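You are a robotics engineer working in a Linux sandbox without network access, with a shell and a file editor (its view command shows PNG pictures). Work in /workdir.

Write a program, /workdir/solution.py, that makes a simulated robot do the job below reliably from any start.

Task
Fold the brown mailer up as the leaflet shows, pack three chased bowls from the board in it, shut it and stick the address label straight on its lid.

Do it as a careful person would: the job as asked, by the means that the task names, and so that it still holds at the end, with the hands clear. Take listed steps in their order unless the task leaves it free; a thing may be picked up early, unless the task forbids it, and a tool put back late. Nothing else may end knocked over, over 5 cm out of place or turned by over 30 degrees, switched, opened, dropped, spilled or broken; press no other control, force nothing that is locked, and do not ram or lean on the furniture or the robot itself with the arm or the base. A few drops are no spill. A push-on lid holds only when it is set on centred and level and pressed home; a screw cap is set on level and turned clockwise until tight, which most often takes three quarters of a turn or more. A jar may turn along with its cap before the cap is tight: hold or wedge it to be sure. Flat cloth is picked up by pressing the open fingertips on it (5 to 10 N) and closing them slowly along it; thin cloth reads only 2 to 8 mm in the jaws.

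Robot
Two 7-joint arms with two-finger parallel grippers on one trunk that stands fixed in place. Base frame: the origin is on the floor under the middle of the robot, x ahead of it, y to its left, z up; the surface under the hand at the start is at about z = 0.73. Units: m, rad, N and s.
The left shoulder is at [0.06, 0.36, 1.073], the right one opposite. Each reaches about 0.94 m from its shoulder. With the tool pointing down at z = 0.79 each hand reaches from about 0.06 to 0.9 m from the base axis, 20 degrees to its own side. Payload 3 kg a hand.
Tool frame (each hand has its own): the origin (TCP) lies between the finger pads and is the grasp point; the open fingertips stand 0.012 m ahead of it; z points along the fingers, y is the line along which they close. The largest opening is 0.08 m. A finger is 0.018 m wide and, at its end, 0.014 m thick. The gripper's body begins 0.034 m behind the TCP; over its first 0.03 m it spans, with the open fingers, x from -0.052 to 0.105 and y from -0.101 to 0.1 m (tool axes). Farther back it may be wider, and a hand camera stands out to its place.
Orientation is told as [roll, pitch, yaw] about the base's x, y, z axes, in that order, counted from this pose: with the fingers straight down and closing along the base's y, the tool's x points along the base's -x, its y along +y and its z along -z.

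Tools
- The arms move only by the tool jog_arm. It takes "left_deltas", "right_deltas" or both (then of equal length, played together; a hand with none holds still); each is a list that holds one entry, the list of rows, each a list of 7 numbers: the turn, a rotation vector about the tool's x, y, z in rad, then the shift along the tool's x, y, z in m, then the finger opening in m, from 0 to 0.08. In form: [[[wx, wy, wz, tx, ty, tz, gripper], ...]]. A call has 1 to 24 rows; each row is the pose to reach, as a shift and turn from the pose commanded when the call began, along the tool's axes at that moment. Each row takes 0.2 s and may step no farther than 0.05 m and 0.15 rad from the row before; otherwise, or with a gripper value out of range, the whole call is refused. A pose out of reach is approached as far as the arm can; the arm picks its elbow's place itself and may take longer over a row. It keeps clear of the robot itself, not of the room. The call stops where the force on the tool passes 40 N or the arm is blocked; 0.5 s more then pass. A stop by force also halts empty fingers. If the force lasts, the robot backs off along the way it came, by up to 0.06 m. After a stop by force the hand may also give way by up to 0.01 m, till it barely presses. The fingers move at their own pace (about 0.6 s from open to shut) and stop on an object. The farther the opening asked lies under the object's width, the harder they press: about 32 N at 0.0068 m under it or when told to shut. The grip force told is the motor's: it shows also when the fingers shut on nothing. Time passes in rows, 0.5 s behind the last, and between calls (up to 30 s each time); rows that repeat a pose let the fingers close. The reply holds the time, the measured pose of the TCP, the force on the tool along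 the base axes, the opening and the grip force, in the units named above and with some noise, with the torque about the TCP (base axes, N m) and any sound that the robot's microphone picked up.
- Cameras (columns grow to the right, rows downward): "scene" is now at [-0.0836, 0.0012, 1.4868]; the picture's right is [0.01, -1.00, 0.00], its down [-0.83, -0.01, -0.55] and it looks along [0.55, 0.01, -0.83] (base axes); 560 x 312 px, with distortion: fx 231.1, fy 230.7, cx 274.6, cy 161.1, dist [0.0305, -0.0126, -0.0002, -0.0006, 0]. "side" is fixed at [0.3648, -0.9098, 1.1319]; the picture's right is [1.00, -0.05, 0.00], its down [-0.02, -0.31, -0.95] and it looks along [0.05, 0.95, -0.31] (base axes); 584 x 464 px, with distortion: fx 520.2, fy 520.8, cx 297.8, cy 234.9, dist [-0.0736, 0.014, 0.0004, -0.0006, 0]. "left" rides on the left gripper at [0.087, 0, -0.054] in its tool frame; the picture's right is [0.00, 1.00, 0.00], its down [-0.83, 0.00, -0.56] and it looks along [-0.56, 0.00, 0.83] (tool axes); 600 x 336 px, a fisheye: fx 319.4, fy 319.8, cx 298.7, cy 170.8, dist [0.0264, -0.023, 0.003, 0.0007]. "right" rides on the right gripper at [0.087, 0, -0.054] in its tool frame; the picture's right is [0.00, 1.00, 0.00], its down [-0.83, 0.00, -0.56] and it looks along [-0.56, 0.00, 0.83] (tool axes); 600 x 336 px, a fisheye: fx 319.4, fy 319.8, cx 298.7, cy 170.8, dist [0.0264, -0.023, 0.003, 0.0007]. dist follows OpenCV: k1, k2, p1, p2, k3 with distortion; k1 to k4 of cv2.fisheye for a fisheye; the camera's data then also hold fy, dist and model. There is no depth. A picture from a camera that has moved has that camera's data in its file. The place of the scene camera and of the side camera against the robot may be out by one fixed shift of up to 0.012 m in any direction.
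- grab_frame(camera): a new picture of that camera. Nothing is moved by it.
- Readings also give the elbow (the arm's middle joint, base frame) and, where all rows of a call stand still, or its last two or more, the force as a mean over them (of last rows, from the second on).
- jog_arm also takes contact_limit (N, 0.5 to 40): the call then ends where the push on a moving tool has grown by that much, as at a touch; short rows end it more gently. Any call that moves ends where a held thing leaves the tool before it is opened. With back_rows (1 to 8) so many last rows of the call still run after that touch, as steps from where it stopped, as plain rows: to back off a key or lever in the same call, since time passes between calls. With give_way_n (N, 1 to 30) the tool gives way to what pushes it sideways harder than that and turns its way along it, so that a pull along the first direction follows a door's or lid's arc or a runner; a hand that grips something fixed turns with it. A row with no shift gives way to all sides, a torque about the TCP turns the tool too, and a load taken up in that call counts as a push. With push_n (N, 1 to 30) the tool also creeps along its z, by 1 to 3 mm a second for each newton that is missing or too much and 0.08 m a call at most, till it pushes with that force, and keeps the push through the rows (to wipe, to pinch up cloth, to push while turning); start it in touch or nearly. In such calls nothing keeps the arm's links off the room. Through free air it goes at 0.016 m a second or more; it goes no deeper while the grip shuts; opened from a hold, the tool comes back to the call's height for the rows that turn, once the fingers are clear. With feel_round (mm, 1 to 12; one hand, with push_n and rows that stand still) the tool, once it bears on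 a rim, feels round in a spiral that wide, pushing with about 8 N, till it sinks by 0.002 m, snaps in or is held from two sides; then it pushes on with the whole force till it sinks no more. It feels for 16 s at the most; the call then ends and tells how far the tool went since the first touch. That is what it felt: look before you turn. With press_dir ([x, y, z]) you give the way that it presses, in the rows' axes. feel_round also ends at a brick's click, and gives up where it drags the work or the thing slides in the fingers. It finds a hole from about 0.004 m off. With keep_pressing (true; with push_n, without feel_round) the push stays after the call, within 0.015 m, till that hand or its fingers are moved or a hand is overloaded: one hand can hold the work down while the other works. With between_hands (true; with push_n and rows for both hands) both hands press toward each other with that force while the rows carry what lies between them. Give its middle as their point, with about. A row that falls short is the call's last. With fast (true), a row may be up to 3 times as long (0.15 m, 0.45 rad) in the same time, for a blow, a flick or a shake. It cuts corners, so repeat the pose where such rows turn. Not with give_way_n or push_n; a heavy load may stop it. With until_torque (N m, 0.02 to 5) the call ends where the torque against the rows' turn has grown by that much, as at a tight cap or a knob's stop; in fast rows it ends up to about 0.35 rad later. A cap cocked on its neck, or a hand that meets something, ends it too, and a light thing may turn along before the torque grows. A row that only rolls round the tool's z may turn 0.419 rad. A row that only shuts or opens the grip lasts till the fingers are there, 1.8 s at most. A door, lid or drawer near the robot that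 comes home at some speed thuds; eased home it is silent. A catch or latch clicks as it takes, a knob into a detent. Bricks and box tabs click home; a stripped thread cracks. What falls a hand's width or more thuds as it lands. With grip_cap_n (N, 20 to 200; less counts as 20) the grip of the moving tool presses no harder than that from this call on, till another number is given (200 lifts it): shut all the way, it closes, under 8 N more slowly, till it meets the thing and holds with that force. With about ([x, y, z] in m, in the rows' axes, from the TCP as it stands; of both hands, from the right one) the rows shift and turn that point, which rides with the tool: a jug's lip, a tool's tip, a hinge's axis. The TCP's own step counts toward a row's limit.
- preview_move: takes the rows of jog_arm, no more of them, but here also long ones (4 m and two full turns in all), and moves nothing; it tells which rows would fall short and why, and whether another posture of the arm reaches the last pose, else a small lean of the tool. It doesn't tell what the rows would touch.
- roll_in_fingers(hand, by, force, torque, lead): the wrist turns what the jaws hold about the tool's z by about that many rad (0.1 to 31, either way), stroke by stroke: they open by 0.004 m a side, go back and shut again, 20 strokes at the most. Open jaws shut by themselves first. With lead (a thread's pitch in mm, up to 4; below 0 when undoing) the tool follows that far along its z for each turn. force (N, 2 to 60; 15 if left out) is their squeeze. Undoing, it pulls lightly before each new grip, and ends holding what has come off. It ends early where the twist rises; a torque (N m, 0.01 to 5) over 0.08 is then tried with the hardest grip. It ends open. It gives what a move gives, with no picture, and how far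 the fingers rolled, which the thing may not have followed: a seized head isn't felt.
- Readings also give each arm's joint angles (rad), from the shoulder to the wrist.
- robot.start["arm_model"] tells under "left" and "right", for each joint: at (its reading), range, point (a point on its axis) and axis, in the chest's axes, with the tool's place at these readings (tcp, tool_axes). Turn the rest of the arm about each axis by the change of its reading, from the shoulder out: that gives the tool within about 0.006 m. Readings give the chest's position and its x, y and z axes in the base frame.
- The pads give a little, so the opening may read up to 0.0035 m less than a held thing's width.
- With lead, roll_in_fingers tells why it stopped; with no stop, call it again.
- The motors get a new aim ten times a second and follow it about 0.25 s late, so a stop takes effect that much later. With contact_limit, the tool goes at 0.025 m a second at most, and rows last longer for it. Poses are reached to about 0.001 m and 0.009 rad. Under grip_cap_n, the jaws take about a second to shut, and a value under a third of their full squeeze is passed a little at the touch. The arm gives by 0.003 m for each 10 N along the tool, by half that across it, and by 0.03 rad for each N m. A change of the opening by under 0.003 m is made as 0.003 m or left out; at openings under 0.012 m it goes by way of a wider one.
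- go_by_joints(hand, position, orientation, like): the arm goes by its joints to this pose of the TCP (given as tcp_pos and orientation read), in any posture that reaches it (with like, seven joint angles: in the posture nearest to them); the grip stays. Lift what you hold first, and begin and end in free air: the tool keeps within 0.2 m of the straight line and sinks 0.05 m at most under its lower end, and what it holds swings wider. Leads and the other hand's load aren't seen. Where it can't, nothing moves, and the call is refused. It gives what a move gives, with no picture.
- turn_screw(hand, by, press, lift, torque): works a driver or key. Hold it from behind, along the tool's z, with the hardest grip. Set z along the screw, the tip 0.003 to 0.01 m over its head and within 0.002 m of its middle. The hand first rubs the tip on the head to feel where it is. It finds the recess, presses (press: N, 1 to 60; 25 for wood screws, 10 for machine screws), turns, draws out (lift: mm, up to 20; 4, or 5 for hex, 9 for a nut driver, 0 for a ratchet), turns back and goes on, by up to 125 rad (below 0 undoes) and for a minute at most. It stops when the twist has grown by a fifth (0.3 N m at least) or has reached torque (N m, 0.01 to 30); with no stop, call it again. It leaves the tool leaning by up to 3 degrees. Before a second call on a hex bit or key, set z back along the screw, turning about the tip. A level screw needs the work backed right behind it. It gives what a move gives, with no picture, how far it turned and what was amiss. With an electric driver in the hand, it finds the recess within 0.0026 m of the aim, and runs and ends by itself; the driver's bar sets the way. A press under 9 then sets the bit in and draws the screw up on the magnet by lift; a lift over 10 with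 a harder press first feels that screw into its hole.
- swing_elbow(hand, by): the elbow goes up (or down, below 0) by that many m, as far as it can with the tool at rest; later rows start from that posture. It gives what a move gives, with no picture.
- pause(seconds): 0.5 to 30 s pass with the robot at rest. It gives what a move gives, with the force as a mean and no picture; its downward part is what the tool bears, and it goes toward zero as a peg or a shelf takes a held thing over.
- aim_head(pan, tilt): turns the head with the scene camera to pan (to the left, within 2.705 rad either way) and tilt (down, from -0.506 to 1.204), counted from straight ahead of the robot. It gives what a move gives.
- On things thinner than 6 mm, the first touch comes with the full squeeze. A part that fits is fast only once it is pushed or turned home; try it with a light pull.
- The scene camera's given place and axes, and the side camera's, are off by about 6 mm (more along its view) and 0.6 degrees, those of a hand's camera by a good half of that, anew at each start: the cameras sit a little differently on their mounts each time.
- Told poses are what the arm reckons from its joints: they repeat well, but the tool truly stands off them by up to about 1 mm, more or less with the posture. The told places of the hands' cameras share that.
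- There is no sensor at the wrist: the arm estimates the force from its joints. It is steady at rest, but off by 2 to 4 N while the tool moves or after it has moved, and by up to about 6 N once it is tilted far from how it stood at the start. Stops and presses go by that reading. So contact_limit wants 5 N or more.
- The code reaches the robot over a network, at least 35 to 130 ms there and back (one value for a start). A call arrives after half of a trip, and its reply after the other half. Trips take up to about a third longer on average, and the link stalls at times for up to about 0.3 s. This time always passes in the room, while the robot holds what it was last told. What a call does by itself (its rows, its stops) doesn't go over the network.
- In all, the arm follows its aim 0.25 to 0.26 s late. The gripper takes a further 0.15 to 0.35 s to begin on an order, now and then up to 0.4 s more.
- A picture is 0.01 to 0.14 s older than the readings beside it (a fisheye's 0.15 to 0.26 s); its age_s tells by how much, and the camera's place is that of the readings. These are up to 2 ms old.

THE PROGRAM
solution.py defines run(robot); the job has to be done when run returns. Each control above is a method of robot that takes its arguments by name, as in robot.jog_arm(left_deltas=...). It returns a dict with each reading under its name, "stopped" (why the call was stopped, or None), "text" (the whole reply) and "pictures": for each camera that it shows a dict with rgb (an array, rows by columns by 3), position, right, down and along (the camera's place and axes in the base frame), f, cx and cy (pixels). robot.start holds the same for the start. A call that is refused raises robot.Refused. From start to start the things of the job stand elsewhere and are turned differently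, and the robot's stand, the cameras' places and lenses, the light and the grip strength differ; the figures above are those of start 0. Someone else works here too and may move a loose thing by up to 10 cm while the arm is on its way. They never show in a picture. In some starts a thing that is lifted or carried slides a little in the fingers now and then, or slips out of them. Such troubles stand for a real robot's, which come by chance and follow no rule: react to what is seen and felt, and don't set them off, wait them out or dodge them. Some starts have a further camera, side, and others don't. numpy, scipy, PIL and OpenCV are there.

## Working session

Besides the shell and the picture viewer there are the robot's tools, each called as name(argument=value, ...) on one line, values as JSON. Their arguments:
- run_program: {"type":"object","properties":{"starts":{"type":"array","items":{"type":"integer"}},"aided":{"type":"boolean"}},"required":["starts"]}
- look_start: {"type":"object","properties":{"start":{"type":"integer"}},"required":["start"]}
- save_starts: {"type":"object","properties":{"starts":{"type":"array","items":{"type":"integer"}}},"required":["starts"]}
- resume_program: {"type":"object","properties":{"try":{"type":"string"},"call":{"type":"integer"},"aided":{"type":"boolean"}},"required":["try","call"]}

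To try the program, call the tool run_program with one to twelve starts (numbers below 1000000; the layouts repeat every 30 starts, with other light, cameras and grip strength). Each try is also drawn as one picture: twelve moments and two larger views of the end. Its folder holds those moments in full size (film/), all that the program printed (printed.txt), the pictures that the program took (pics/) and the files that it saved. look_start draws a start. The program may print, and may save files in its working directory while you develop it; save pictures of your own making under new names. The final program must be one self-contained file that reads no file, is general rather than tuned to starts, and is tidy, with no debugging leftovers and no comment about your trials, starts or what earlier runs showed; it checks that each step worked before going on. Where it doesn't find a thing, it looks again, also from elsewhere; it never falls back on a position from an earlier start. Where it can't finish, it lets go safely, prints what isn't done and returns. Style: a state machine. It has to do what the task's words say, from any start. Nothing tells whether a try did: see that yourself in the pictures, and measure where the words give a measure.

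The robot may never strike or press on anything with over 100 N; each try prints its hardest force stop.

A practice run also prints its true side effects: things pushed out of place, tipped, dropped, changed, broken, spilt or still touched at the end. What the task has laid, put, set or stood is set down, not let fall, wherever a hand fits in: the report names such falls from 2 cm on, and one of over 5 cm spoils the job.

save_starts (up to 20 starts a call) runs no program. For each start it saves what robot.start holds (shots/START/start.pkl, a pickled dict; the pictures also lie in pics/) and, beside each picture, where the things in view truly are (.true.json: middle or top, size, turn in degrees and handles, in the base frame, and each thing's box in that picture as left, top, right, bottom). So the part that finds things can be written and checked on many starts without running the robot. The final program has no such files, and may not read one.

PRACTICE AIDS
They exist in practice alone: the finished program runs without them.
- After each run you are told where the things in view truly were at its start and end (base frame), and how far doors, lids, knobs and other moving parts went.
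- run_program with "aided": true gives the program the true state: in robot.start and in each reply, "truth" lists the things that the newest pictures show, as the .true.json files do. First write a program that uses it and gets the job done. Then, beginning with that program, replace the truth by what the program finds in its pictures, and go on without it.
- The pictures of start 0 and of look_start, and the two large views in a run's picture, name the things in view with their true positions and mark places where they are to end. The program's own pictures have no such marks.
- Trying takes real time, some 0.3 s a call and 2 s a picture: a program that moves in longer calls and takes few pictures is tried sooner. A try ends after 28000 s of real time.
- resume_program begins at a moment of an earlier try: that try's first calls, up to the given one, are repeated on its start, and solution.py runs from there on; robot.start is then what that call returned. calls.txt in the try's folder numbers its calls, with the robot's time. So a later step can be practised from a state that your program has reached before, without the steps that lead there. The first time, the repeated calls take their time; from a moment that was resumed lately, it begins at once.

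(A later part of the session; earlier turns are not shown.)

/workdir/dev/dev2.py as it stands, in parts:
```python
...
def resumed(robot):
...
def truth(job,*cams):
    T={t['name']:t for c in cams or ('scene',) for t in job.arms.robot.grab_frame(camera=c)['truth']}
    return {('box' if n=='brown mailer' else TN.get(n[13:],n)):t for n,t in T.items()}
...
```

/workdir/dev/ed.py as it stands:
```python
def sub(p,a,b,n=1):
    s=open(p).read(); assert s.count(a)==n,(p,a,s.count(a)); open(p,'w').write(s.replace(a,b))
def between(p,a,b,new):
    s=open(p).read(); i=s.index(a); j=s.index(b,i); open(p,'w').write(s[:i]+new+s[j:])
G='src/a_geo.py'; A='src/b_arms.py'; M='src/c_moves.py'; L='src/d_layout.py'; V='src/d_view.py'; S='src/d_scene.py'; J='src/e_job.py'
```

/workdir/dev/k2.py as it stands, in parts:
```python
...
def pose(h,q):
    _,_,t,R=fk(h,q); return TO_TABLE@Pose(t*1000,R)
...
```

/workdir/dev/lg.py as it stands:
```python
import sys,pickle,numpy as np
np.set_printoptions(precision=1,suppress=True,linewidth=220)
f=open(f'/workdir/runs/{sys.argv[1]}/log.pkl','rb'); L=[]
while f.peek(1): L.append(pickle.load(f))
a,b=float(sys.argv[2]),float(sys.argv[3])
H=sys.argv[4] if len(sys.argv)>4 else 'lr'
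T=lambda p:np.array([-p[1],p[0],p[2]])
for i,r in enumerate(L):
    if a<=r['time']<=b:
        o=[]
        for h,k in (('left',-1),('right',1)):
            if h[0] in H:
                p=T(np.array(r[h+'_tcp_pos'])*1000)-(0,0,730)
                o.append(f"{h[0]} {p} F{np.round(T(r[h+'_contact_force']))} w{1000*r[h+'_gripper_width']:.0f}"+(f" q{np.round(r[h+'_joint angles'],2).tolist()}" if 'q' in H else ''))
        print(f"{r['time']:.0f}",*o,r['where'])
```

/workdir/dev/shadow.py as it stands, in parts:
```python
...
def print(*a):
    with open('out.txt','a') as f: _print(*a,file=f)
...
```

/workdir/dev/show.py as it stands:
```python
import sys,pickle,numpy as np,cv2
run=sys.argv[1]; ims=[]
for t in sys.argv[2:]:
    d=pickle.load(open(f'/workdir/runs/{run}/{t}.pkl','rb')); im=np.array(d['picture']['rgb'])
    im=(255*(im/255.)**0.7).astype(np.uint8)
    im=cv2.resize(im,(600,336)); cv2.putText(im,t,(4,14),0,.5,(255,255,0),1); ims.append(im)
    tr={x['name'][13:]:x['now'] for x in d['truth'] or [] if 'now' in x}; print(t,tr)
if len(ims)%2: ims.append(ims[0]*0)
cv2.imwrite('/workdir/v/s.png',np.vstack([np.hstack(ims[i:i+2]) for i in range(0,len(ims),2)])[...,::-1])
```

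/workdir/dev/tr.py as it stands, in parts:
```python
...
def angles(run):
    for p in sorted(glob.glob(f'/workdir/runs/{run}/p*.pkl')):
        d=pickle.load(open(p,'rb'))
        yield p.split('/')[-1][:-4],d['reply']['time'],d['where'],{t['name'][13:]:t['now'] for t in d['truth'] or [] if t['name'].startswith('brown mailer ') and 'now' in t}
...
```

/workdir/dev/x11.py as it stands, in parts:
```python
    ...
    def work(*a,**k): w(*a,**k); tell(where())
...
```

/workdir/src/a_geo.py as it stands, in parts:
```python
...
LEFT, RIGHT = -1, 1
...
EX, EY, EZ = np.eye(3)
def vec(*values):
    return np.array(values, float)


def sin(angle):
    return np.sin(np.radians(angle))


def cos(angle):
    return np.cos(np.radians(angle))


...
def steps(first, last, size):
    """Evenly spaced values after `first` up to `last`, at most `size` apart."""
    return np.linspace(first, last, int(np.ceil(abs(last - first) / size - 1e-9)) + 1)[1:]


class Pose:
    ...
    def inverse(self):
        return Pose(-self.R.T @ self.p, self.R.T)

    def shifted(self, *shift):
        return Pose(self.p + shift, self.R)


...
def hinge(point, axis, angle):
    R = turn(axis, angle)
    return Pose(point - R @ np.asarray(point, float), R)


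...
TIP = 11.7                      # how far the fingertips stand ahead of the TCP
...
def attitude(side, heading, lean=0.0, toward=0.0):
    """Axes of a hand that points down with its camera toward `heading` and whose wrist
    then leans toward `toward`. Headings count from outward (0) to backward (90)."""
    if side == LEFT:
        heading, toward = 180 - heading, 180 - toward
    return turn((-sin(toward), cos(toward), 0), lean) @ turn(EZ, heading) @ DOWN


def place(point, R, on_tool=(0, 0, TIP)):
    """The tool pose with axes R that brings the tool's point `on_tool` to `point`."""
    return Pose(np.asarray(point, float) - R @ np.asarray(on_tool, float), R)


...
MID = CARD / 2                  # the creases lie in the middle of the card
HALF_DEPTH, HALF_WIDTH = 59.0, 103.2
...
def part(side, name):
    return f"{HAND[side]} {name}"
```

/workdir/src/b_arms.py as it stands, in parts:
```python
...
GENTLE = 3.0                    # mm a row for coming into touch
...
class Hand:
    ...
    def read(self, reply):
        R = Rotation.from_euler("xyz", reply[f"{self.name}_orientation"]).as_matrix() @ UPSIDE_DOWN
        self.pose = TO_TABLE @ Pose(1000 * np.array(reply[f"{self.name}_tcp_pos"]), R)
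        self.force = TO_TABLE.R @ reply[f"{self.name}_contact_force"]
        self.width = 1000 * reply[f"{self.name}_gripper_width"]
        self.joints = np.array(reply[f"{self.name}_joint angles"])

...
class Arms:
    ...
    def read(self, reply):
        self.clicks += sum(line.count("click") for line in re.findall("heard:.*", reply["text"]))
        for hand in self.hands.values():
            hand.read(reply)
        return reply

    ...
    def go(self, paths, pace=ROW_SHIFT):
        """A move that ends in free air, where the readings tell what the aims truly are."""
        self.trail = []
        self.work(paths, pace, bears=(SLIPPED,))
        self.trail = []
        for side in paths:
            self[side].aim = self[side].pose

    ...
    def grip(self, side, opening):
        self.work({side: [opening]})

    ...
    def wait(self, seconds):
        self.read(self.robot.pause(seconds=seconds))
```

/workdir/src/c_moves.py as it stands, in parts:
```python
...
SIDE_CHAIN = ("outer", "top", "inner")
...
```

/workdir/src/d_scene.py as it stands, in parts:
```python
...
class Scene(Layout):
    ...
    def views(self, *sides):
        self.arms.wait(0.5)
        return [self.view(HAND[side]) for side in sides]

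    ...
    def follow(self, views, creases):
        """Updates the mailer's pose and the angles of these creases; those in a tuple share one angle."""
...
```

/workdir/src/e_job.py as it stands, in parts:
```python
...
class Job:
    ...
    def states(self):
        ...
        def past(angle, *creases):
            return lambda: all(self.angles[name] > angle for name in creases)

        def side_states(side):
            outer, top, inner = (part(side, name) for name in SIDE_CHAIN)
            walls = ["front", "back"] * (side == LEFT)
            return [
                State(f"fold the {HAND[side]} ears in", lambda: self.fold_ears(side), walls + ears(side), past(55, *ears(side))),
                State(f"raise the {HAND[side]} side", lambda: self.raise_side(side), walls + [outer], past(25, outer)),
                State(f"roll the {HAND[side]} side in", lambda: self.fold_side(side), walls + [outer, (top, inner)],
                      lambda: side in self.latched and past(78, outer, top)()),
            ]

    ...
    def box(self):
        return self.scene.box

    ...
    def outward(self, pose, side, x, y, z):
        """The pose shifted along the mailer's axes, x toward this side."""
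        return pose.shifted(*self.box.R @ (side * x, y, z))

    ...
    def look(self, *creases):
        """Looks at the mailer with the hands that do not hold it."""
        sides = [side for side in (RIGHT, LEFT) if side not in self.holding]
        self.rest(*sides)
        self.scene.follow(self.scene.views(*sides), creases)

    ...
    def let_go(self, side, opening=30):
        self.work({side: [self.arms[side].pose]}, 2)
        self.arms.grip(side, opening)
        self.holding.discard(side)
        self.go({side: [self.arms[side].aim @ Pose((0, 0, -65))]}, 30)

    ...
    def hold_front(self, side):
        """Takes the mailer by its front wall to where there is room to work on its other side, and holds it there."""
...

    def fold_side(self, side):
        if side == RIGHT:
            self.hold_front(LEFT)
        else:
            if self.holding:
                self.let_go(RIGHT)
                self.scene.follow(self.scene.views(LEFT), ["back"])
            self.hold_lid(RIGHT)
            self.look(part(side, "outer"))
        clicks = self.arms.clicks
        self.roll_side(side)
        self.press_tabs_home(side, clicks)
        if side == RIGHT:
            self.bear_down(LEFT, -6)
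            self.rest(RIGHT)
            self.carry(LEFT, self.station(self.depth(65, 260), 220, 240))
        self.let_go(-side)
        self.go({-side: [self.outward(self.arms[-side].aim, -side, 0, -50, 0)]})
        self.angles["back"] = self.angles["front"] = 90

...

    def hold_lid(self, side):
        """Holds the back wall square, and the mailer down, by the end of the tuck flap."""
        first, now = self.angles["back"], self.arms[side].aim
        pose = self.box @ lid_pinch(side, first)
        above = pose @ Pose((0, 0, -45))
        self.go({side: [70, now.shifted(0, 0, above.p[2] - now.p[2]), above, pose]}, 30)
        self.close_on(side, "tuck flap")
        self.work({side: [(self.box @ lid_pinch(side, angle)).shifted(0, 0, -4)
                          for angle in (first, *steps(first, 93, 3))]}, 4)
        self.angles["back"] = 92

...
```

```bash
cd /workdir; python3 dev/lg.py 104_start31 376 393 l; cat > dev/x12.py <<'E'
def run(robot):
    job=resumed(robot); side=LEFT; A=job.arms
    def astride(z,yaw=0,x=100): return job.box @ place((side*x,-5,z),attitude(side,-90+yaw))
    def tell(tag):
        T=truth(job,'scene','left')
        v=[T.get(k,{}).get('now') for k in ('left outer','left top','left inner','front','back')]
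        o,t,i=[a or 0 for a in v[:3]]; x=103.2+53.2*cos(o)+6.7*cos(o+t)+54.4*cos(o+t+i); z=1.5+53.2*sin(o)+6.7*sin(o+t)+54.4*sin(o+t+i)
        h=A[side]; print(tag,f'z={h.pose((0,0,TIP))[2]:.1f} F={h.force} w={h.width:.1f} g={A.reply["left_finger_force"]}',v,f'tab {x:.1f} {z:.2f}',f'yaw {T["box"]["yaw"]}','clicks',A.clicks)
    A[side].opening=12
    tell('start'); A.grip(side,0); tell('shut')
    for twist in (0,15,15):
        A.grip(side,15); tell('open'); job.go({side:[astride(14)]},GENTLE); A.grip(side,10); tell('light')
        job.work({side:[astride(8)]},GENTLE); tell('press')
        for a in range(5,twist+1,5): job.work({side:[astride(8,b) for b in steps(a-5,a,.7)]},GENTLE); tell(f'tw{a}')
        job.work({side:[astride(8)]},GENTLE); tell('back')
        job.work({side:[astride(3)]},2); tell('hard')
        job.work({side:[astride(13)]},GENTLE); tell('up')
        if A.clicks: break
E
dev/res 104_start31 388.5 x12.py
```

```text
376 l [-97.6 489.7  66.2] F[0. 2. 4.] w56 roll_side:25<fold_side:10
378 l [-82.6 490.8  51.5] F[-1.  2.  3.] w42 roll_side:26<fold_side:10
380 l [-83.  490.4  24. ] F[1. 1. 2.] w42 roll_side:27<fold_side:10
381 l [-88.3 489.9  23.9] F[ 4.  2. -2.] w30 roll_side:29<fold_side:10
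382 l [-88.5 490.   23.9] F[ 4.  2. -2.] w30 roll_side:30<fold_side:10
384 l [-92.5 490.6  24.8] F[ 5.  2. -0.] w22 roll_side:29<fold_side:10
385 l [-92.5 490.6  24.8] F[ 5.  2. -0.] w22 roll_side:30<fold_side:10
386 l [-96.6 491.2  25.9] F[5. 1. 2.] w14 roll_side:29<fold_side:10
387 l [-96.9 491.1  25.9] F[4. 2. 2.] w13 roll_side:30<fold_side:10
389 l [-98.2 491.1  25.6] F[1. 2. 4.] w9 roll_side:31<fold_side:10
391 l [-98.1 491.   25.6] F[ 1.  1. -0.] w15 press_tabs_home:9<fold_side:11
392 l [-98.2 490.4  25.5] F[3. 2. 1.] w16 press_tabs_home:10<fold_side:11
393 l [-98.3 490.8  25.2] F[4. 1. 1.] w10 press_tabs_home:11<fold_side:11
try 104_start31 call 207 t 389.0 roll_side:31<fold_side:10
```

resume_program(try="104_start31", call=207, aided=true)

```text
start 31: the program ran to its end; ended at 438 s after 88 calls; force stops 0; side effects: parcel flap is still touched; parcel left side is still touched; parcel left inner is still touched; picture: runs/105_start31/film.png
truly, at the start (base frame, m): brown mailer middle [0.602, 0.049, 0.731], turned -93.0 degrees; chased bowl middle [0.708, 0.426, 0.751], turned -80.0 degrees; brown mailer inside top [0.606, 0.049, 0.733], turned -93.0 degrees; chased bowl middle [0.52, 0.394, 0.751], turned -80.0 degrees; chased bowl middle [0.614, 0.41, 0.751], turned -80.0 degrees; address label middle [0.596, -0.358, 0.805], turned -55.0 degrees; brown mailer left front ear middle [0.525, 0.179, 0.731], turned to -0.0 degrees (shut 90.0, open 0.0); board middle [0.614, 0.41, 0.735], turned -80.0 degrees; brown mailer left inner wall middle [0.613, 0.238, 0.731], turned to 0.0 degrees (shut 90.0, open 0.0); brown mailer left wall top middle [0.611, 0.208, 0.731], turned to 0.0 degrees (shut 90.0, open 0.0); brown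 mailer right front ear middle [0.511, -0.072, 0.731], turned to -0.0 degrees (shut 90.0, open 0.0); brown mailer left outer wall middle [0.609, 0.179, 0.731], turned to -0.0 degrees (shut 90.0, open 0.0); brown mailer front wall middle [0.517, 0.053, 0.731], turned to 0.0 degrees (shut 90.0, open 0.0); brown mailer right outer wall middle [0.595, -0.081, 0.731], turned to -0.0 degrees (shut 90.0, open 0.0); brown mailer right wall top middle [0.594, -0.111, 0.731], turned to 0.0 degrees (shut 90.0, open 0.0); brown mailer right inner wall middle [0.592, -0.14, 0.731], turned to 0.0 degrees (shut 90.0, open 0.0)
truly, at the end (base frame, m): brown mailer middle [0.5, -0.001, 0.732], turned -89.0 degrees; chased bowl middle [0.708, 0.426, 0.751], turned -80.0 degrees; brown mailer inside top [0.504, -0.001, 0.733], turned -89.0 degrees; chased bowl middle [0.52, 0.394, 0.751], turned -80.0 degrees; chased bowl middle [0.614, 0.41, 0.751], turned -80.0 degrees; address label middle [0.596, -0.358, 0.805], turned -55.0 degrees; brown mailer left outer wall middle [0.498, 0.102, 0.758], turned to 89.9 degrees (shut 90.0, open 0.0); brown mailer left inner wall middle [0.498, 0.096, 0.761], turned to 108.7 degrees (shut 90.0, open 0.0); brown mailer left front ear middle [0.463, 0.098, 0.758], turned to 89.6 degrees (shut 90.0, open 0.0); brown mailer left wall top middle [0.498, 0.099, 0.786], turned to 70.6 degrees (shut 90.0, open 0.0); brown mailer tuck flap middle [0.549, 0.0, 0.922], turned to -0.7 degrees (shut 90.0, open 0.0); brown mailer left back ear middle [0.53, 0.1, 0.756], turned to 89.6 degrees (shut 90.0, open 0.0); brown mailer lid middle [0.554, 0.0, 0.842], turned to 2.4 degrees (shut 90.0, open 0.0); brown mailer left lid wing middle [0.551, 0.112, 0.843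], turned to 0.1 degrees (shut 90.0, open 0.0); brown mailer front wall middle [0.44, -0.002, 0.758], turned to 86.4 degrees (shut 90.0, open 0.0); brown mailer back wall middle [0.558, 0.001, 0.758], turned to 91.6 degrees (shut 90.0, open 0.0)
truly, parts that move: brown mailer left front ear turns from 90 (shut) to 0 (open) degrees: -0 at the start, -52.4 to 143.5 on the way, 89.6 at the end; brown mailer left inner wall turns from 90 (shut) to 0 (open) degrees: 0 at the start, 0 to 110.8 on the way, 108.7 at the end; brown mailer left wall top turns from 90 (shut) to 0 (open) degrees: 0 at the start, -0.1 to 99.1 on the way, 70.6 at the end; brown mailer right front ear turns from 90 (shut) to 0 (open) degrees: -0 at the start, -52.4 to -0 on the way, -25.5 at the end; brown mailer left outer wall turns from 90 (shut) to 0 (open) degrees: -0 at the start, -0 to 90.5 on the way, 89.9 at the end; brown mailer front wall turns from 90 (shut) to 0 (open) degrees: 0 at the start, 0 to 154.6 on the way, 86.4 at the end; brown mailer right outer wall turns from 90 (shut) to 0 (open) degrees: -0 at the start, -0 to 0.6 on the way, 0.6 at the end; brown mailer right wall top turns from 90 (shut) to 0 (open) degrees: 0 at the start, 0 to 0 on the way, -0 at the end
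```

```bash
cd /workdir; cat runs/105_*/out.txt | cut -c1-170; cat src/d_layout.py src/d_scene.py
```

```text
start z=14.0 F=[0.7 2.3 3.6] w=9.2 g=32.2 [90.0, 69.2, 110.8, 86.4, 91.4] tab 96.9 2.68 yaw -89.0 clicks 0
shut z=14.0 F=[0.6 2.2 3.9] w=9.2 g=32.2 [90.0, 69.2, 110.8, 86.4, 91.4] tab 96.9 2.68 yaw -89.0 clicks 0
open z=14.0 F=[ 0.9  1.2 -0.5] w=15.3 g=0.2 [89.6, 69.8, 106.3, 86.4, 91.5] tab 93.2 2.81 yaw -89.0 clicks 0
light z=13.4 F=[3.5 1.5 1.2] w=10.2 g=4.0 [89.9, 69.3, 109.3, 86.4, 91.6] tab 95.6 2.70 yaw -89.0 clicks 0
press z=12.1 F=[ 1.7 -0.7 10.6] w=10.4 g=4.5 [89.9, 69.4, 109.3, 86.4, None] tab 95.7 2.68 yaw -89.0 clicks 0
back z=12.1 F=[ 1.7 -0.7 10.6] w=10.4 g=4.0 [89.9, 69.4, 109.3, 86.4, None] tab 95.7 2.68 yaw -89.0 clicks 0
hard z=12.0 F=[-1.2 -4.5 23.9] w=10.4 g=4.1 [89.9, 69.4, 109.3, 86.4, 91.6] tab 95.7 2.68 yaw -89.0 clicks 0
up z=12.4 F=[3.8 1.9 0.3] w=10.2 g=3.7 [89.9, 69.3, 109.4, 86.4, None] tab 95.7 2.70 yaw -89.0 clicks 0
open z=12.4 F=[ 2.6  2.  -0.7] w=15.5 g=1.5 [89.6, 69.8, 106.3, 86.4, None] tab 93.2 2.81 yaw -89.0 clicks 0
   !! stopped in row 1 (left hand): the held thing left the tool; the commanded pose is now the measured one t=402 
light z=13.0 F=[-0.1  1.  -0.9] w=10.5 g=4.9 [89.9, 69.4, 108.9, 86.4, None] tab 95.3 2.70 yaw -89.0 clicks 0
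press z=11.9 F=[-2.9 -0.4  7.5] w=10.5 g=4.1 [89.9, 69.5, 109.0, 86.4, 91.6] tab 95.5 2.68 yaw -89.0 clicks 0
tw5 z=11.8 F=[-2.4  1.2  7.5] w=11.3 g=6.7 [89.9, 69.4, 109.0, 86.4, 91.6] tab 95.4 2.69 yaw -89.0 clicks 0
tw10 z=12.2 F=[-4.7 -1.8  8.5] w=11.8 g=8.9 [90.0, 69.7, 110.4, 86.4, None] tab 97.0 2.62 yaw -89.0 clicks 0
tw15 z=12.2 F=[-4.2 -1.4  8.6] w=13.2 g=13.4 [90.0, 69.8, 110.3, 86.4, None] tab 97.0 2.61 yaw -89.0 clicks 0
back z=12.1 F=[-3.4  2.1  7.8] w=10.1 g=3.3 [89.9, 69.6, 109.4, 86.4, 91.6] tab 96.0 2.66 yaw -89.0 clicks 0
   !! stopped in row 1 (left hand): the held thing left the tool; the commanded pose is now the measured one t=414 
hard z=11.9 F=[-5.7 -4.5 20.4] w=9.9 g=3.3 [89.8, 70.8, 108.4, 86.4, 91.6] tab 96.1 2.53 yaw -89.0 clicks 0
up z=12.4 F=[-0.2  3.1 -2.5] w=9.7 g=1.9 [89.9, 70.7, 109.1, 86.4, 91.6] tab 96.7 2.53 yaw -89.0 clicks 0
open z=12.6 F=[-1.   1.9 -1.1] w=14.7 g=0.0 [89.8, 69.5, 109.0, 86.4, 91.6] tab 95.5 2.69 yaw -89.0 clicks 0
light z=13.8 F=[ 0.1  2.4 -1. ] w=10.4 g=3.2 [89.9, 69.4, 109.0, 86.4, 91.6] tab 95.4 2.69 yaw -89.0 clicks 0
press z=12.3 F=[0.3 0.2 8.4] w=10.5 g=3.3 [89.9, 69.4, 109.0, 86.4, 91.6] tab 95.4 2.69 yaw -89.0 clicks 0
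tw5 z=12.0 F=[-1.9  0.7  9.2] w=11.2 g=5.7 [89.9, 69.4, 109.1, 86.4, 91.6] tab 95.5 2.69 yaw -89.0 clicks 0
tw10 z=12.0 F=[-2.  -0.4  7.8] w=11.8 g=8.1 [89.9, 69.7, 110.3, 86.4, 91.6] tab 96.9 2.64 yaw -89.0 clicks 0
tw15 z=12.0 F=[-1.  -1.4  6.8] w=13.3 g=12.6 [90.0, 69.7, 110.3, 86.4, 91.6] tab 96.9 2.62 yaw -89.0 clicks 0
   !! stopped in row 2 (left hand): the held thing left the tool; the commanded pose is now the measured one t=431 
back z=11.9 F=[-2.8 -0.6  7.7] w=10.4 g=2.8 [89.9, 69.8, 108.9, 86.4, 91.6] tab 95.7 2.64 yaw -89.0 clicks 0
hard z=11.7 F=[-5.9 -5.2 20.1] w=10.4 g=3.2 [89.8, 70.8, 108.0, 86.4, 91.6] tab 95.7 2.54 yaw -89.0 clicks 0
   !! stopped in row 4 (left hand): the held thing left the tool; the commanded pose is now the measured one t=436 
up z=12.8 F=[-0.1  3.  -2.7] w=9.8 g=1.4 [89.9, 70.7, 108.7, 86.4, 91.6] tab 96.3 2.53 yaw -89.0 clicks 0


# ---------------------------------------------------------------- what stands where

BOARD, FEEDER = vec(70, 150), vec(60, 59)       # half sizes
LABEL, LABEL_HEIGHT = vec(30, 40), 75.0
FEEDER_BEHIND_LABEL = 43.0
BOWL_RADIUS, BOWL_HEIGHT, BOARD_HEIGHT = 27.0, 22.0, 10.0
ROBOT_FRONT = 185.0             # the robot's platform ends short of this
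TABLE_ROOM = 440.0              # the table is clear this far from its front edge


def flat(x, y, yaw=0.0, z=0.0):
    return Pose((x, y, z), turn(EZ, yaw))


def along(outline, spacing):
    """Points along a closed outline, with the direction of the outline at each."""
    points, directions = [], []
    for a, b in zip(outline, np.roll(outline, -1, 0)):
        length = np.linalg.norm(b - a)
        if length > 0.5:
            count = max(round(length / spacing), 1)
            points += [a + (b - a) * (n + 0.5) / count for n in range(count)]
            directions += [(b - a) / length] * count
    return np.array(points), np.array(directions)


def rectangle(half):
    return np.array([(x * half[0], y * half[1], 0) for x, y in ((-1, -1), (1, -1), (1, 1), (-1, 1))])


def distance_to(pose, half, points):
    """How far the points lie outside a rectangle, seen from above; below zero inside."""
    beyond = np.abs(pose.inverse()(points)[..., :2]) - half
    return np.linalg.norm(np.maximum(beyond, 0), axis=-1) + np.minimum(beyond.max(-1), 0)


class Layout:
    """What is known of the mailer and of the things around it, in the working frame."""

    def __init__(self):
        self.box, self.angles = flat(0, 520), {name: 0.0 for name in PANELS}
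        self.board = self.label = self.feeder = self.edge = None
        self.loose, self.packed = [], []    # the bowls' rims: outside the mailer, and inside it in its frame

    def is_inside(self, bowl):
        return distance_to(self.box, (HALF_WIDTH, HALF_DEPTH), bowl) < -10

    def obstacles(self):
        bowls = [(flat(*bowl[:2]), vec(BOWL_RADIUS, BOWL_RADIUS)) for bowl in self.loose]
        return [(self.board, BOARD), (self.feeder, FEEDER), (self.label, LABEL), *bowls]

    def free_span(self, near, far):
        """From where to where the table is clear, from left to right, between these depths."""
        points = np.vstack([pose(along(rectangle(half), 10)[0]) for pose, half in self.obstacles()])
        x = points[:, 0] + np.sign(points[:, 0]) * 0.8 * np.abs(points[:, 1] - np.clip(points[:, 1], near, far))
        return x[x < 0].max(), x[x > 0].min()

    def free_way(self, goal):
        """Places of the flat blank on its way to `goal` that keep it off the other things."""
        rim = np.vstack([along(panel[3], 20)[0] for panel in PANELS.values()])
        pivot, first = vec(0, 40, 0), yaw_of(self.box)
        farthest = max(self.box(rim)[:, 1].max(), self.edge + TABLE_ROOM)

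        def way(bulge):
            shares = np.linspace(0, 1, 13)[1:]
            return [Pose(self.box(pivot) + s * (goal(pivot) - self.box(pivot)) + 4 * s * (1 - s) * bulge,
                         turn(EZ, first + s * wrap(yaw_of(goal) - first))) @ Pose(-pivot) for s in shares]

        def cost(bulge):
            points = np.array([pose(rim) for pose in way(bulge)])
            gaps = [distance_to(pose, half, points).min(1) for pose, half in self.obstacles()]
            gaps += [points[..., 1].min(1) - max(ROBOT_FRONT, self.edge - 70), farthest - points[..., 1].max(1)]
            return np.sum(np.maximum(18 - np.array(gaps), 0) ** 2) + 0.1 * np.linalg.norm(bulge)

        return way(min((vec(x, y, 0) for x in range(-75, 76, 25) for y in range(-50, 76, 25)), key=cost))


# ---------------------------------------------------------------- seeing

MOUNT_PLAY = vec(2, 2, 5, 0.35, 0.35, 0.35)     # how far a hand's camera may sit off its told place and axes
CLEARLY_SEEN = 0.5                              # share of an outline along which edges must run
BOWL_RIM = strokes_of(circle(BOWL_RADIUS - 1), 4)
BOWL_SEATS = [vec(0, y, BOWL_HEIGHT) for y in (-95, 0, 95)]
LADEN_BOARD = np.vstack([strokes_of(rectangle(BOARD), 4)] + [BOWL_RIM + seat for seat in BOWL_SEATS])
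TRAVEL = {"front": (0, 125), "back": (0, 110), "lid": (0, 92), "tuck": (0, 125),
          "ear": (-60, 115), "outer": (0, 90), "top": (0, 90), "wing": (0, 110)}
LABEL_RIM = strokes_of(rectangle(LABEL), 3)


def clearness(sights, pose):
    """The share of the outlines in view along which the pictures show an edge."""
    edge, length = np.sum([[values.sum() for values in view.trace(pose(strokes), FINE)] for view, strokes in sights], 0)
    return edge / (length + 30)


def locate(sights, near, reach, turns, spacing, blur=COARSE):
    """The best pose within reach for outlines that are each paired with a view, or None if none fits."""
    poses = [settle(sights, pose) for pose in [near] + search(sights, near, reach, turns, spacing, blur=blur)]
    best = max(poses, key=lambda pose: support(sights, pose, FINE))
    return best if clearness(sights, best) > CLEARLY_SEEN else None


def is_apart(bowl, others):
    return all(np.linalg.norm(bowl - other) > 1.3 * BOWL_RADIUS for other in others)


def in_all(views, strokes):
    return [(view, strokes) for view in views]


class Scene(Layout):
    """Keeps the layout up to date from pictures."""

    def __init__(self, arms):
        super().__init__()
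        self.arms, self.outline = arms, Outline()
        self.mounts = {camera: Pose() for camera in ("scene", *HAND.values())}
        self.card_redness = {}

    def view(self, camera):
        picture = self.arms.robot.grab_frame(camera=camera)["pictures"][camera]
        return View(camera, picture, self.mounts[camera], self.arms.hands.values())

    def views(self, *sides):
        self.arms.wait(0.5)
        return [self.view(HAND[side]) for side in sides]

    def sights(self, views, angles):
        return [(view, self.outline.seen_from(self.box.inverse()(view.pose.p), angles)) for view in views]

    # ---- the first look round

    def find_blank(self, tilt):
        """Finds the flat blank roughly with the head's camera, and returns the view."""
        self.arms.read(self.arms.robot.aim_head(pan=0, tilt=tilt))
        self.arms.wait(0.5)
        view = self.view("scene")
        box = locate(self.sights([view], {}), flat(0, 520), (220, 230), np.arange(-180, 180, 6), 12, MEDIUM)
        if not box:
            raise Failed("the blank is not to be seen")
        self.box = box
        return view

    def take_stock(self, overview, views):
        """Finds all things from an overview and from views of the hands' cameras, which it calibrates."""
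        rough = self.box
        self.box = locate(self.sights(views, {}), rough, (120, 120), np.arange(-12, 13, 3), 10) or rough
        self.calibrate(views)
        if any(clearness([sight], self.box) < CLEARLY_SEEN for sight in self.sights(views, {})):
            raise Failed("the views of the blank do not agree")
        overview.pose = self.box @ rough.inverse() @ overview.pose
        self.card_redness = {view.camera: np.median(view.redness(self.box(circle(45)))) for view in views}
        self.edge = self.find_edge(views)
        views = [overview, *views]
        self.board = locate(in_all(views, LADEN_BOARD), flat(-360, self.edge + 200, 0, BOARD_HEIGHT),
                            (170, 170), np.arange(-90, 90, 5), 8)
        label = locate(in_all([view.of_white() for view in views], LABEL_RIM),
                       flat(320, self.edge + 150, 0, LABEL_HEIGHT), (176, 176), np.arange(-90, 90, 10), 8)
        if not (self.board and label):
            raise Failed("the board or the label is not to be seen")
        self.loose = list(self.board(BOWL_SEATS))
        self.set_label(label)

    def set_label(self, label):
        self.label, self.feeder = label, label @ Pose((0, FEEDER_BEHIND_LABEL, 0))

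    def calibrate(self, views):
        """Fits the blank's pose together with how the hands' cameras truly sit on their mounts."""
        sights, start = self.sights(views, {}), self.box

        def assume(values):
            self.box = nudged(start, *values[:3] * (10, 10, 3))
            for camera, offset in zip(HAND.values(), values[3:].reshape(2, 6) * MOUNT_PLAY):
                self.mounts[camera] = Pose(offset[:3], Rotation.from_rotvec(offset[3:], degrees=True).as_matrix())
            for view in views:
                view.pose = view.told @ self.mounts[view.camera]

        def pixels(values):
            assume(values)
            return np.concatenate([view.project(self.box(strokes)).ravel() for view, strokes in sights])

        def fit(values, blur):
            assume(values)
            return support(sights, self.box, blur) - 5 / blur * values @ values

        values = np.zeros(15)
        slopes = np.array([pixels(step) - pixels(values) for step in np.eye(15)])
        even = np.linalg.inv(np.linalg.cholesky(slopes @ slopes.T / slopes.shape[1] + 0.002 * np.eye(15)))
        for blur in (COARSE, MEDIUM, FINE):
            values += climb(lambda change: fit(values + change @ even, blur), 15) @ even
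        assume(values)

    def find_edge(self, views):
        """The depth of the table's front edge: where its wood, redder than the card, begins."""
        x, y, _ = self.box.p
        depths = np.arange(y - 380, y - 20)
        grid = np.stack(np.meshgrid(np.arange(x - 300, x + 301, 10), depths, 0), -1)[:, :, 0]
        bare = self.outline.panel_at(self.box.inverse()(grid)) < 0
        wood = shown = 0
        for view in views:
            weight = view.shows(grid) * bare * (depths < view.pose.p[1])[:, None]
            wood += (weight * (view.redness(grid) > self.card_redness[view.camera] - 0.08)).sum(1)
            shown += weight.sum(1)
        rise = np.correlate(wood / (shown + 5), [-1 / 30] * 30 + [1 / 10] * 10)
        if rise.max() < 0.5:
            raise Failed("the table's edge is not to be seen")
        return depths[rise.argmax() + 30] - 0.5

    # ---- keeping track

    def follow(self, views, creases):
        """Updates the mailer's pose and the angles of these creases; those in a tuple share one angle."""
        box = locate(self.sights(views, self.angles), self.box, (120, 120), np.arange(-24, 25, 6), 12)
        if not box:
            raise Failed("the mailer is not to be seen")
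        creases = [names if isinstance(names, tuple) else (names,) for names in creases]
        guesses = [(box, (12, 12))] + [(box, (120, 9)), (self.box, (12, 12))] * bool(creases)
        self.box = box
        _, self.box, angles = max((self.refit(views, creases, *guess) for guess in guesses), key=lambda fit: fit[0])
        self.angles.update(angles)

    def refit(self, views, creases, box, reaches):
        """Fits the creases one by one and then the pose, once for each reach. Returns merit, pose and angles."""
        def merit(angles, blur):
            surprise = sum(np.log1p(abs(angles[names[0]] - self.angles[names[0]]) / 3) for names in creases)
            return support(self.sights(views, angles), box, blur) - 10 * surprise

        def variants(names, reach, step):
            values = np.clip(angles[names[0]] + np.arange(-reach, reach + 1, step), *TRAVEL[names[0].split()[-1]])
            return [{**angles, **dict.fromkeys(names, value)} for value in np.unique(values)]

        angles = self.angles
        for reach in reaches:
            for names in creases:
                angles = max(variants(names, reach, 3), key=lambda angles: merit(angles, MEDIUM))
                angles = max(variants(names, 3, 1), key=lambda angles: merit(angles, FINE))
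            box = settle(self.sights(views, angles), box)
        return merit(angles, FINE), box, angles

    def bowls_in(self, view, middle, reach):
        """The middles of golden rims with silver inside them, within reach of `middle` and at its height."""
        def redness(pose, radius):
            return np.median(view.redness(pose(circle(radius))))

        sights, rims = [(view, BOWL_RIM)], []
        poses = [settle(sights, pose) for pose in search(sights, Pose(middle), reach, [0], 4, 10, MEDIUM)]
        for pose in sorted(poses, key=lambda pose: -clearness(sights, pose)):
            golden = max(redness(pose, 25), redness(pose, 26)) > redness(pose, 14) + 0.15
            if golden and clearness(sights, pose) > CLEARLY_SEEN and is_apart(pose.p, rims):
                rims.append(pose.p)
        return rims

    def find_loose_bowls(self, view):
        """Updates the bowls outside the mailer, as far as the view covers them."""
        def covered(bowl):
            return distance_to(flat(x, y), reach, bowl) < 0 and view.shows(bowl + circle(BOWL_RADIUS)).mean() > 0.8

        x, y, _ = view.pose((0, 0, view.pose.p[2])) + (0, 40, 0)
        reach, seen = (200, 180), []
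        for z in (BOARD_HEIGHT, 0):
            seen += [rim for rim in self.bowls_in(view, (x, y, z + BOWL_HEIGHT), reach)
                     if (distance_to(self.board, BOARD, rim) < 0) == (z > 0)
                     and rim[1] > self.edge and not self.is_inside(rim) and is_apart(rim, seen)]
        self.loose = seen + [bowl for bowl in self.loose if is_apart(bowl, seen) and not covered(bowl)]

    def find_packed_bowls(self, view):
        rims = self.bowls_in(view, self.box((0, 0, CARD + BOWL_HEIGHT)), (76, 44))
        self.packed = [self.box.inverse()(rim) for rim in rims if self.is_inside(rim)]

    def find_label(self, views, near, reach):
        """The label's pose within reach of `near` and in its plane, or None."""
        views = [view.of_white().about(near) for view in views]
        label = locate(in_all(views, LABEL_RIM), Pose(), reach, np.arange(-40, 41, 8), 6)
        return label and near @ label
```

```bash
cd /workdir; python3 - <<'E'
exec(open('dev/ed.py').read())
sub(J,'''walls + [outer, (top, inner)],
                      lambda: side in self.latched and past(78, outer, top)()),''','''walls + [outer],
                      lambda: side in self.latched and past(78, outer)()),''')
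sub(J,'''            outer, top, inner = (part(side, name) for name in SIDE_CHAIN)
            walls = ["front", "back"] * (side == LEFT)
''','''            outer, walls = part(side, "outer"), ["front", "back"] * (side == LEFT)
''')
between(J,"    def fold_side(self, side):","        clicks = self.arms.clicks",'''    def fold_side(self, side):
        outer, top, inner = (part(side, name) for name in SIDE_CHAIN)
        self.hold_front(-side)
        if side == LEFT:
            self.leave_front_leaning(RIGHT)
            self.scene.follow(self.scene.views(LEFT), ["back"])
            self.hold_lid(RIGHT)
        self.look(outer, *[(top, inner)] * bool(self.attempt))
''')
sub(J,'''    def hold_lid(self, side):''','''    def leave_front_leaning(self, side):
        """Lets go of the front wall a little past square: an ear that points upward jams the rolled side."""
        lean = self.box @ hinge(vec(0, -HALF_DEPTH, MID), -EX, 4) @ self.box.inverse()
        self.work({side: [lean @ self.arms[side].aim]}, 1)
        self.wait(2)
        self.let_go(side)
        self.angles["front"] = 91

    def hold_lid(self, side):''')
E
cat > dev/x13.py <<'E'
def run(robot):
    job=resumed(robot); side=LEFT; A=job.arms
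    def tell(tag):
        T=truth(job,'scene','left')
        v=[T.get(k,{}).get('now') for k in ('left outer','left top','left inner','front','back')]
        h=A[side]; print(tag,f'z={h.pose((0,0,TIP))[2]:.1f} F={h.force} Fr={A[RIGHT].force} w={h.width:.1f}',v,'clicks',A.clicks)
    A.grip(side,70); job.go({side:[A[side].aim.shifted(0,0,90)]},20); job.let_go(RIGHT)
    job.go({RIGHT: [job.outward(A[RIGHT].aim, RIGHT, 0, -50, 0)]})
    job.angles.update({part(side, name): 90 for name in ("front ear", "back ear")})
    job.angles.update({part(side, name): 54 for name in SIDE_CHAIN})
    job.look('front','back','left outer'); job.attempt=1
    for n in ('hold_front','leave_front_leaning','hold_lid','roll_side','press_tabs_home'):
        def wrap_(f,n):
            def g(*a): f(*a); tell(n)
            return g
        setattr(job,n,wrap_(getattr(job,n),n))
    job.fold_side(side); job.look('front','back','left outer'); tell('end')
E
dev/res 104_start31 388.5 x13.py; python3 dev/show.py 104_start36 p01_scene p02_left p03_right p04_left p06_left p07_right
```

```text
try 104_start31 call 207 t 389.0 roll_side:31<fold_side:10
p01_scene {'left inner wall': 0.0, 'right front ear': -0.0, 'right inner wall': 0.0, 'left wall top': 0.0, 'right wall top': 0.0, 'left front ear': -0.0, 'left outer wall': -0.0, 'right outer wall': -0.0}
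p02_left {'right front ear': -0.0, 'left inner wall': 0.0, 'left wall top': 0.0, 'left front ear': -0.0, 'left outer wall': -0.0, 'right inner wall': 0.0, 'right wall top': 0.0, 'right outer wall': -0.0, 'front wall': 0.0}
p03_right {'right front ear': -0.0, 'left inner wall': 0.0, 'left wall top': 0.0, 'left front ear': -0.0, 'left outer wall': -0.0, 'right inner wall': 0.0, 'right wall top': 0.0, 'right outer wall': -0.0, 'front wall': 0.0}
p04_left {'left wall top': 0.0, 'left inner wall': 0.0, 'left outer wall': -0.0, 'right front ear': -0.0, 'right outer wall': -0.0, 'right wall top': 0.0, 'right inner wall': 0.0, 'left back ear': 0.0, 'left front ear': -0.0, 'right back ear': 0.0}
p06_left {'left front ear': -0.0, 'right front ear': -0.0, 'left inner wall': 0.0, 'left wall top': 0.0, 'left outer wall': -0.0, 'right outer wall': -0.0, 'right wall top': 0.0, 'front wall': 0.0, 'right inner wall': 0.0, 'left back ear': 0.0}
p07_right {'left front ear': -0.0, 'right front ear': -0.0, 'left inner wall': 0.0, 'left wall top': 0.0, 'left outer wall': -0.0, 'right outer wall': -0.0, 'right wall top': 0.0, 'front wall': 0.0, 'right inner wall': 0.0, 'left back ear': 0.0}
```

resume_program(try="104_start31", call=207, aided=true)

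```text
start 31: the program ran to its end; ended at 506 s after 88 calls; force stops 0; side effects: none; picture: runs/106_start31/film.png
truly, at the start (base frame, m): brown mailer middle [0.602, 0.049, 0.731], turned -93.0 degrees; chased bowl middle [0.708, 0.426, 0.751], turned -80.0 degrees; brown mailer inside top [0.606, 0.049, 0.733], turned -93.0 degrees; chased bowl middle [0.52, 0.394, 0.751], turned -80.0 degrees; chased bowl middle [0.614, 0.41, 0.751], turned -80.0 degrees; address label middle [0.596, -0.358, 0.805], turned -55.0 degrees; brown mailer left front ear middle [0.525, 0.179, 0.731], turned to -0.0 degrees (shut 90.0, open 0.0); board middle [0.614, 0.41, 0.735], turned -80.0 degrees; brown mailer left inner wall middle [0.613, 0.238, 0.731], turned to 0.0 degrees (shut 90.0, open 0.0); brown mailer left wall top middle [0.611, 0.208, 0.731], turned to 0.0 degrees (shut 90.0, open 0.0); brown mailer right front ear middle [0.511, -0.072, 0.731], turned to -0.0 degrees (shut 90.0, open 0.0); brown mailer left outer wall middle [0.609, 0.179, 0.731], turned to -0.0 degrees (shut 90.0, open 0.0); brown mailer front wall middle [0.517, 0.053, 0.731], turned to 0.0 degrees (shut 90.0, open 0.0); brown mailer right outer wall middle [0.595, -0.081, 0.731], turned to -0.0 degrees (shut 90.0, open 0.0); brown mailer right wall top middle [0.594, -0.111, 0.731], turned to 0.0 degrees (shut 90.0, open 0.0); brown mailer right inner wall middle [0.592, -0.14, 0.731], turned to 0.0 degrees (shut 90.0, open 0.0)
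truly, at the end (base frame, m): brown mailer middle [0.497, 0.0, 0.731], turned -89.0 degrees; chased bowl middle [0.708, 0.426, 0.751], turned -80.0 degrees; brown mailer inside top [0.501, 0.0, 0.733], turned -89.0 degrees; chased bowl middle [0.52, 0.394, 0.751], turned -80.0 degrees; chased bowl middle [0.614, 0.41, 0.751], turned -80.0 degrees; address label middle [0.596, -0.358, 0.805], turned -55.0 degrees; brown mailer left lid wing middle [0.549, 0.113, 0.844], turned to -0.8 degrees (shut 90.0, open 0.0); brown mailer right lid wing middle [0.554, -0.11, 0.844], turned to 0.7 degrees (shut 90.0, open 0.0); brown mailer right front ear middle [0.43, -0.125, 0.757], turned to -25.3 degrees (shut 90.0, open 0.0); brown mailer left wall top middle [0.494, 0.1, 0.785], turned to 85.0 degrees (shut 90.0, open 0.0); brown mailer tuck flap middle [0.548, 0.002, 0.922], turned to -0.3 degrees (shut 90.0, open 0.0); brown mailer left outer wall middle [0.494, 0.104, 0.758], turned to 89.5 degrees (shut 90.0, open 0.0); brown mailer left inner wall middle [0.495, 0.097, 0.759], turned to 94.2 degrees (shut 90.0, open 0.0); brown mailer lid middle [0.552, 0.002, 0.842], turned to 1.4 degrees (shut 90.0, open 0.0); brown mailer right wall top middle [0.501, -0.16, 0.732], turned to -0.0 degrees (shut 90.0, open 0.0); brown mailer right outer wall middle [0.5, -0.13, 0.732], turned to 0.4 degrees (shut 90.0, open 0.0)
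truly, parts that move: brown mailer left front ear turns from 90 (shut) to 0 (open) degrees: -0 at the start, -0 to 89.6 on the way, 89.5 at the end; brown mailer left inner wall turns from 90 (shut) to 0 (open) degrees: 0 at the start, 0 to 110.8 on the way, 94.2 at the end; brown mailer left wall top turns from 90 (shut) to 0 (open) degrees: 0 at the start, 0 to 85.2 on the way, 85 at the end; brown mailer right front ear turns from 90 (shut) to 0 (open) degrees: -0 at the start, -25.4 to -0 on the way, -25.3 at the end; brown mailer left outer wall turns from 90 (shut) to 0 (open) degrees: -0 at the start, -0 to 90 on the way, 89.5 at the end; brown mailer front wall turns from 90 (shut) to 0 (open) degrees: 0 at the start, 0 to 92.3 on the way, 91.1 at the end; brown mailer right outer wall turns from 90 (shut) to 0 (open) degrees: -0 at the start, -0 to 0.5 on the way, 0.4 at the end; brown mailer right wall top turns from 90 (shut) to 0 (open) degrees: 0 at the start, 0 to 0 on the way, -0 at the end
```

```bash
cd /workdir; cat runs/106_*/out.txt | cut -c1-170
```

```text
   <2 t406> M=-0,498,1 d=-1,0,-0 e=-0,-1,0 q1.1 F=88 B=87 LFE=90(84) LO=50(51) LI=54(61)
   <3 t422> M=-2,498,1 d=-2,-2,1 e=-1,0,1 q0.9 RBE=0(-10)
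hold_front z=234.3 F=[ 1.4  0.5 -2. ] Fr=[ 1.5 -6.1 22. ] w=70.4 [None, None, None, 89.2, 85.2] clicks 0
leave_front_leaning z=234.2 F=[ 0.4  0.9 -2.4] Fr=[-0.  -0.5  0.8] w=70.4 [None, None, None, 92.3, 84.9] clicks 0
   <4 t432> M=-2,498,1 d=-0,-0,0 e=-1,-1,0 q0.9 B=85(85) RBE=0(-10)
hold_lid z=234.4 F=[-0.3  2.1 -1.1] Fr=[-0.2 -1.1 10.8] w=70.4 [None, 53.3, 60.6, 91.9, 90.2] clicks 0
   <5 t442> M=-1,497,2 d=1,-1,1 e=-2,0,0 q1.1 LO=50 LT=57(53) RBE=0(-10)
roll_side z=14.1 F=[ 4.6  1.7 -0.3] Fr=[-2.7 -2.2 12.2] w=9.2 [90.0, 69.6, 110.5, 91.1, 90.9] clicks 0
   !! heard: click, click t=481 press_tabs_home:12<fold_side:10
   !! stopped in row 3 (left hand): the held thing left the tool; the commanded pose is now the measured one t=482 press_tabs_home:12<fold_side:10
press_tabs_home z=99.5 F=[ 0.3  0.6 -2.9] Fr=[-3.1 -0.6  9.3] w=70.6 [89.5, 85.0, 94.2, 91.1, None] clicks 2
   <7 t502> M=-1,497,2 d=0,-0,-1 e=-1,0,1 q1.1 F=91 B=91 LO=89(90)
end z=235.4 F=[ 0.   1.3 -0.5] Fr=[ 0.6 -0.9  0.9] w=70.6 [89.5, 85.0, 94.2, None, None] clicks 2
```

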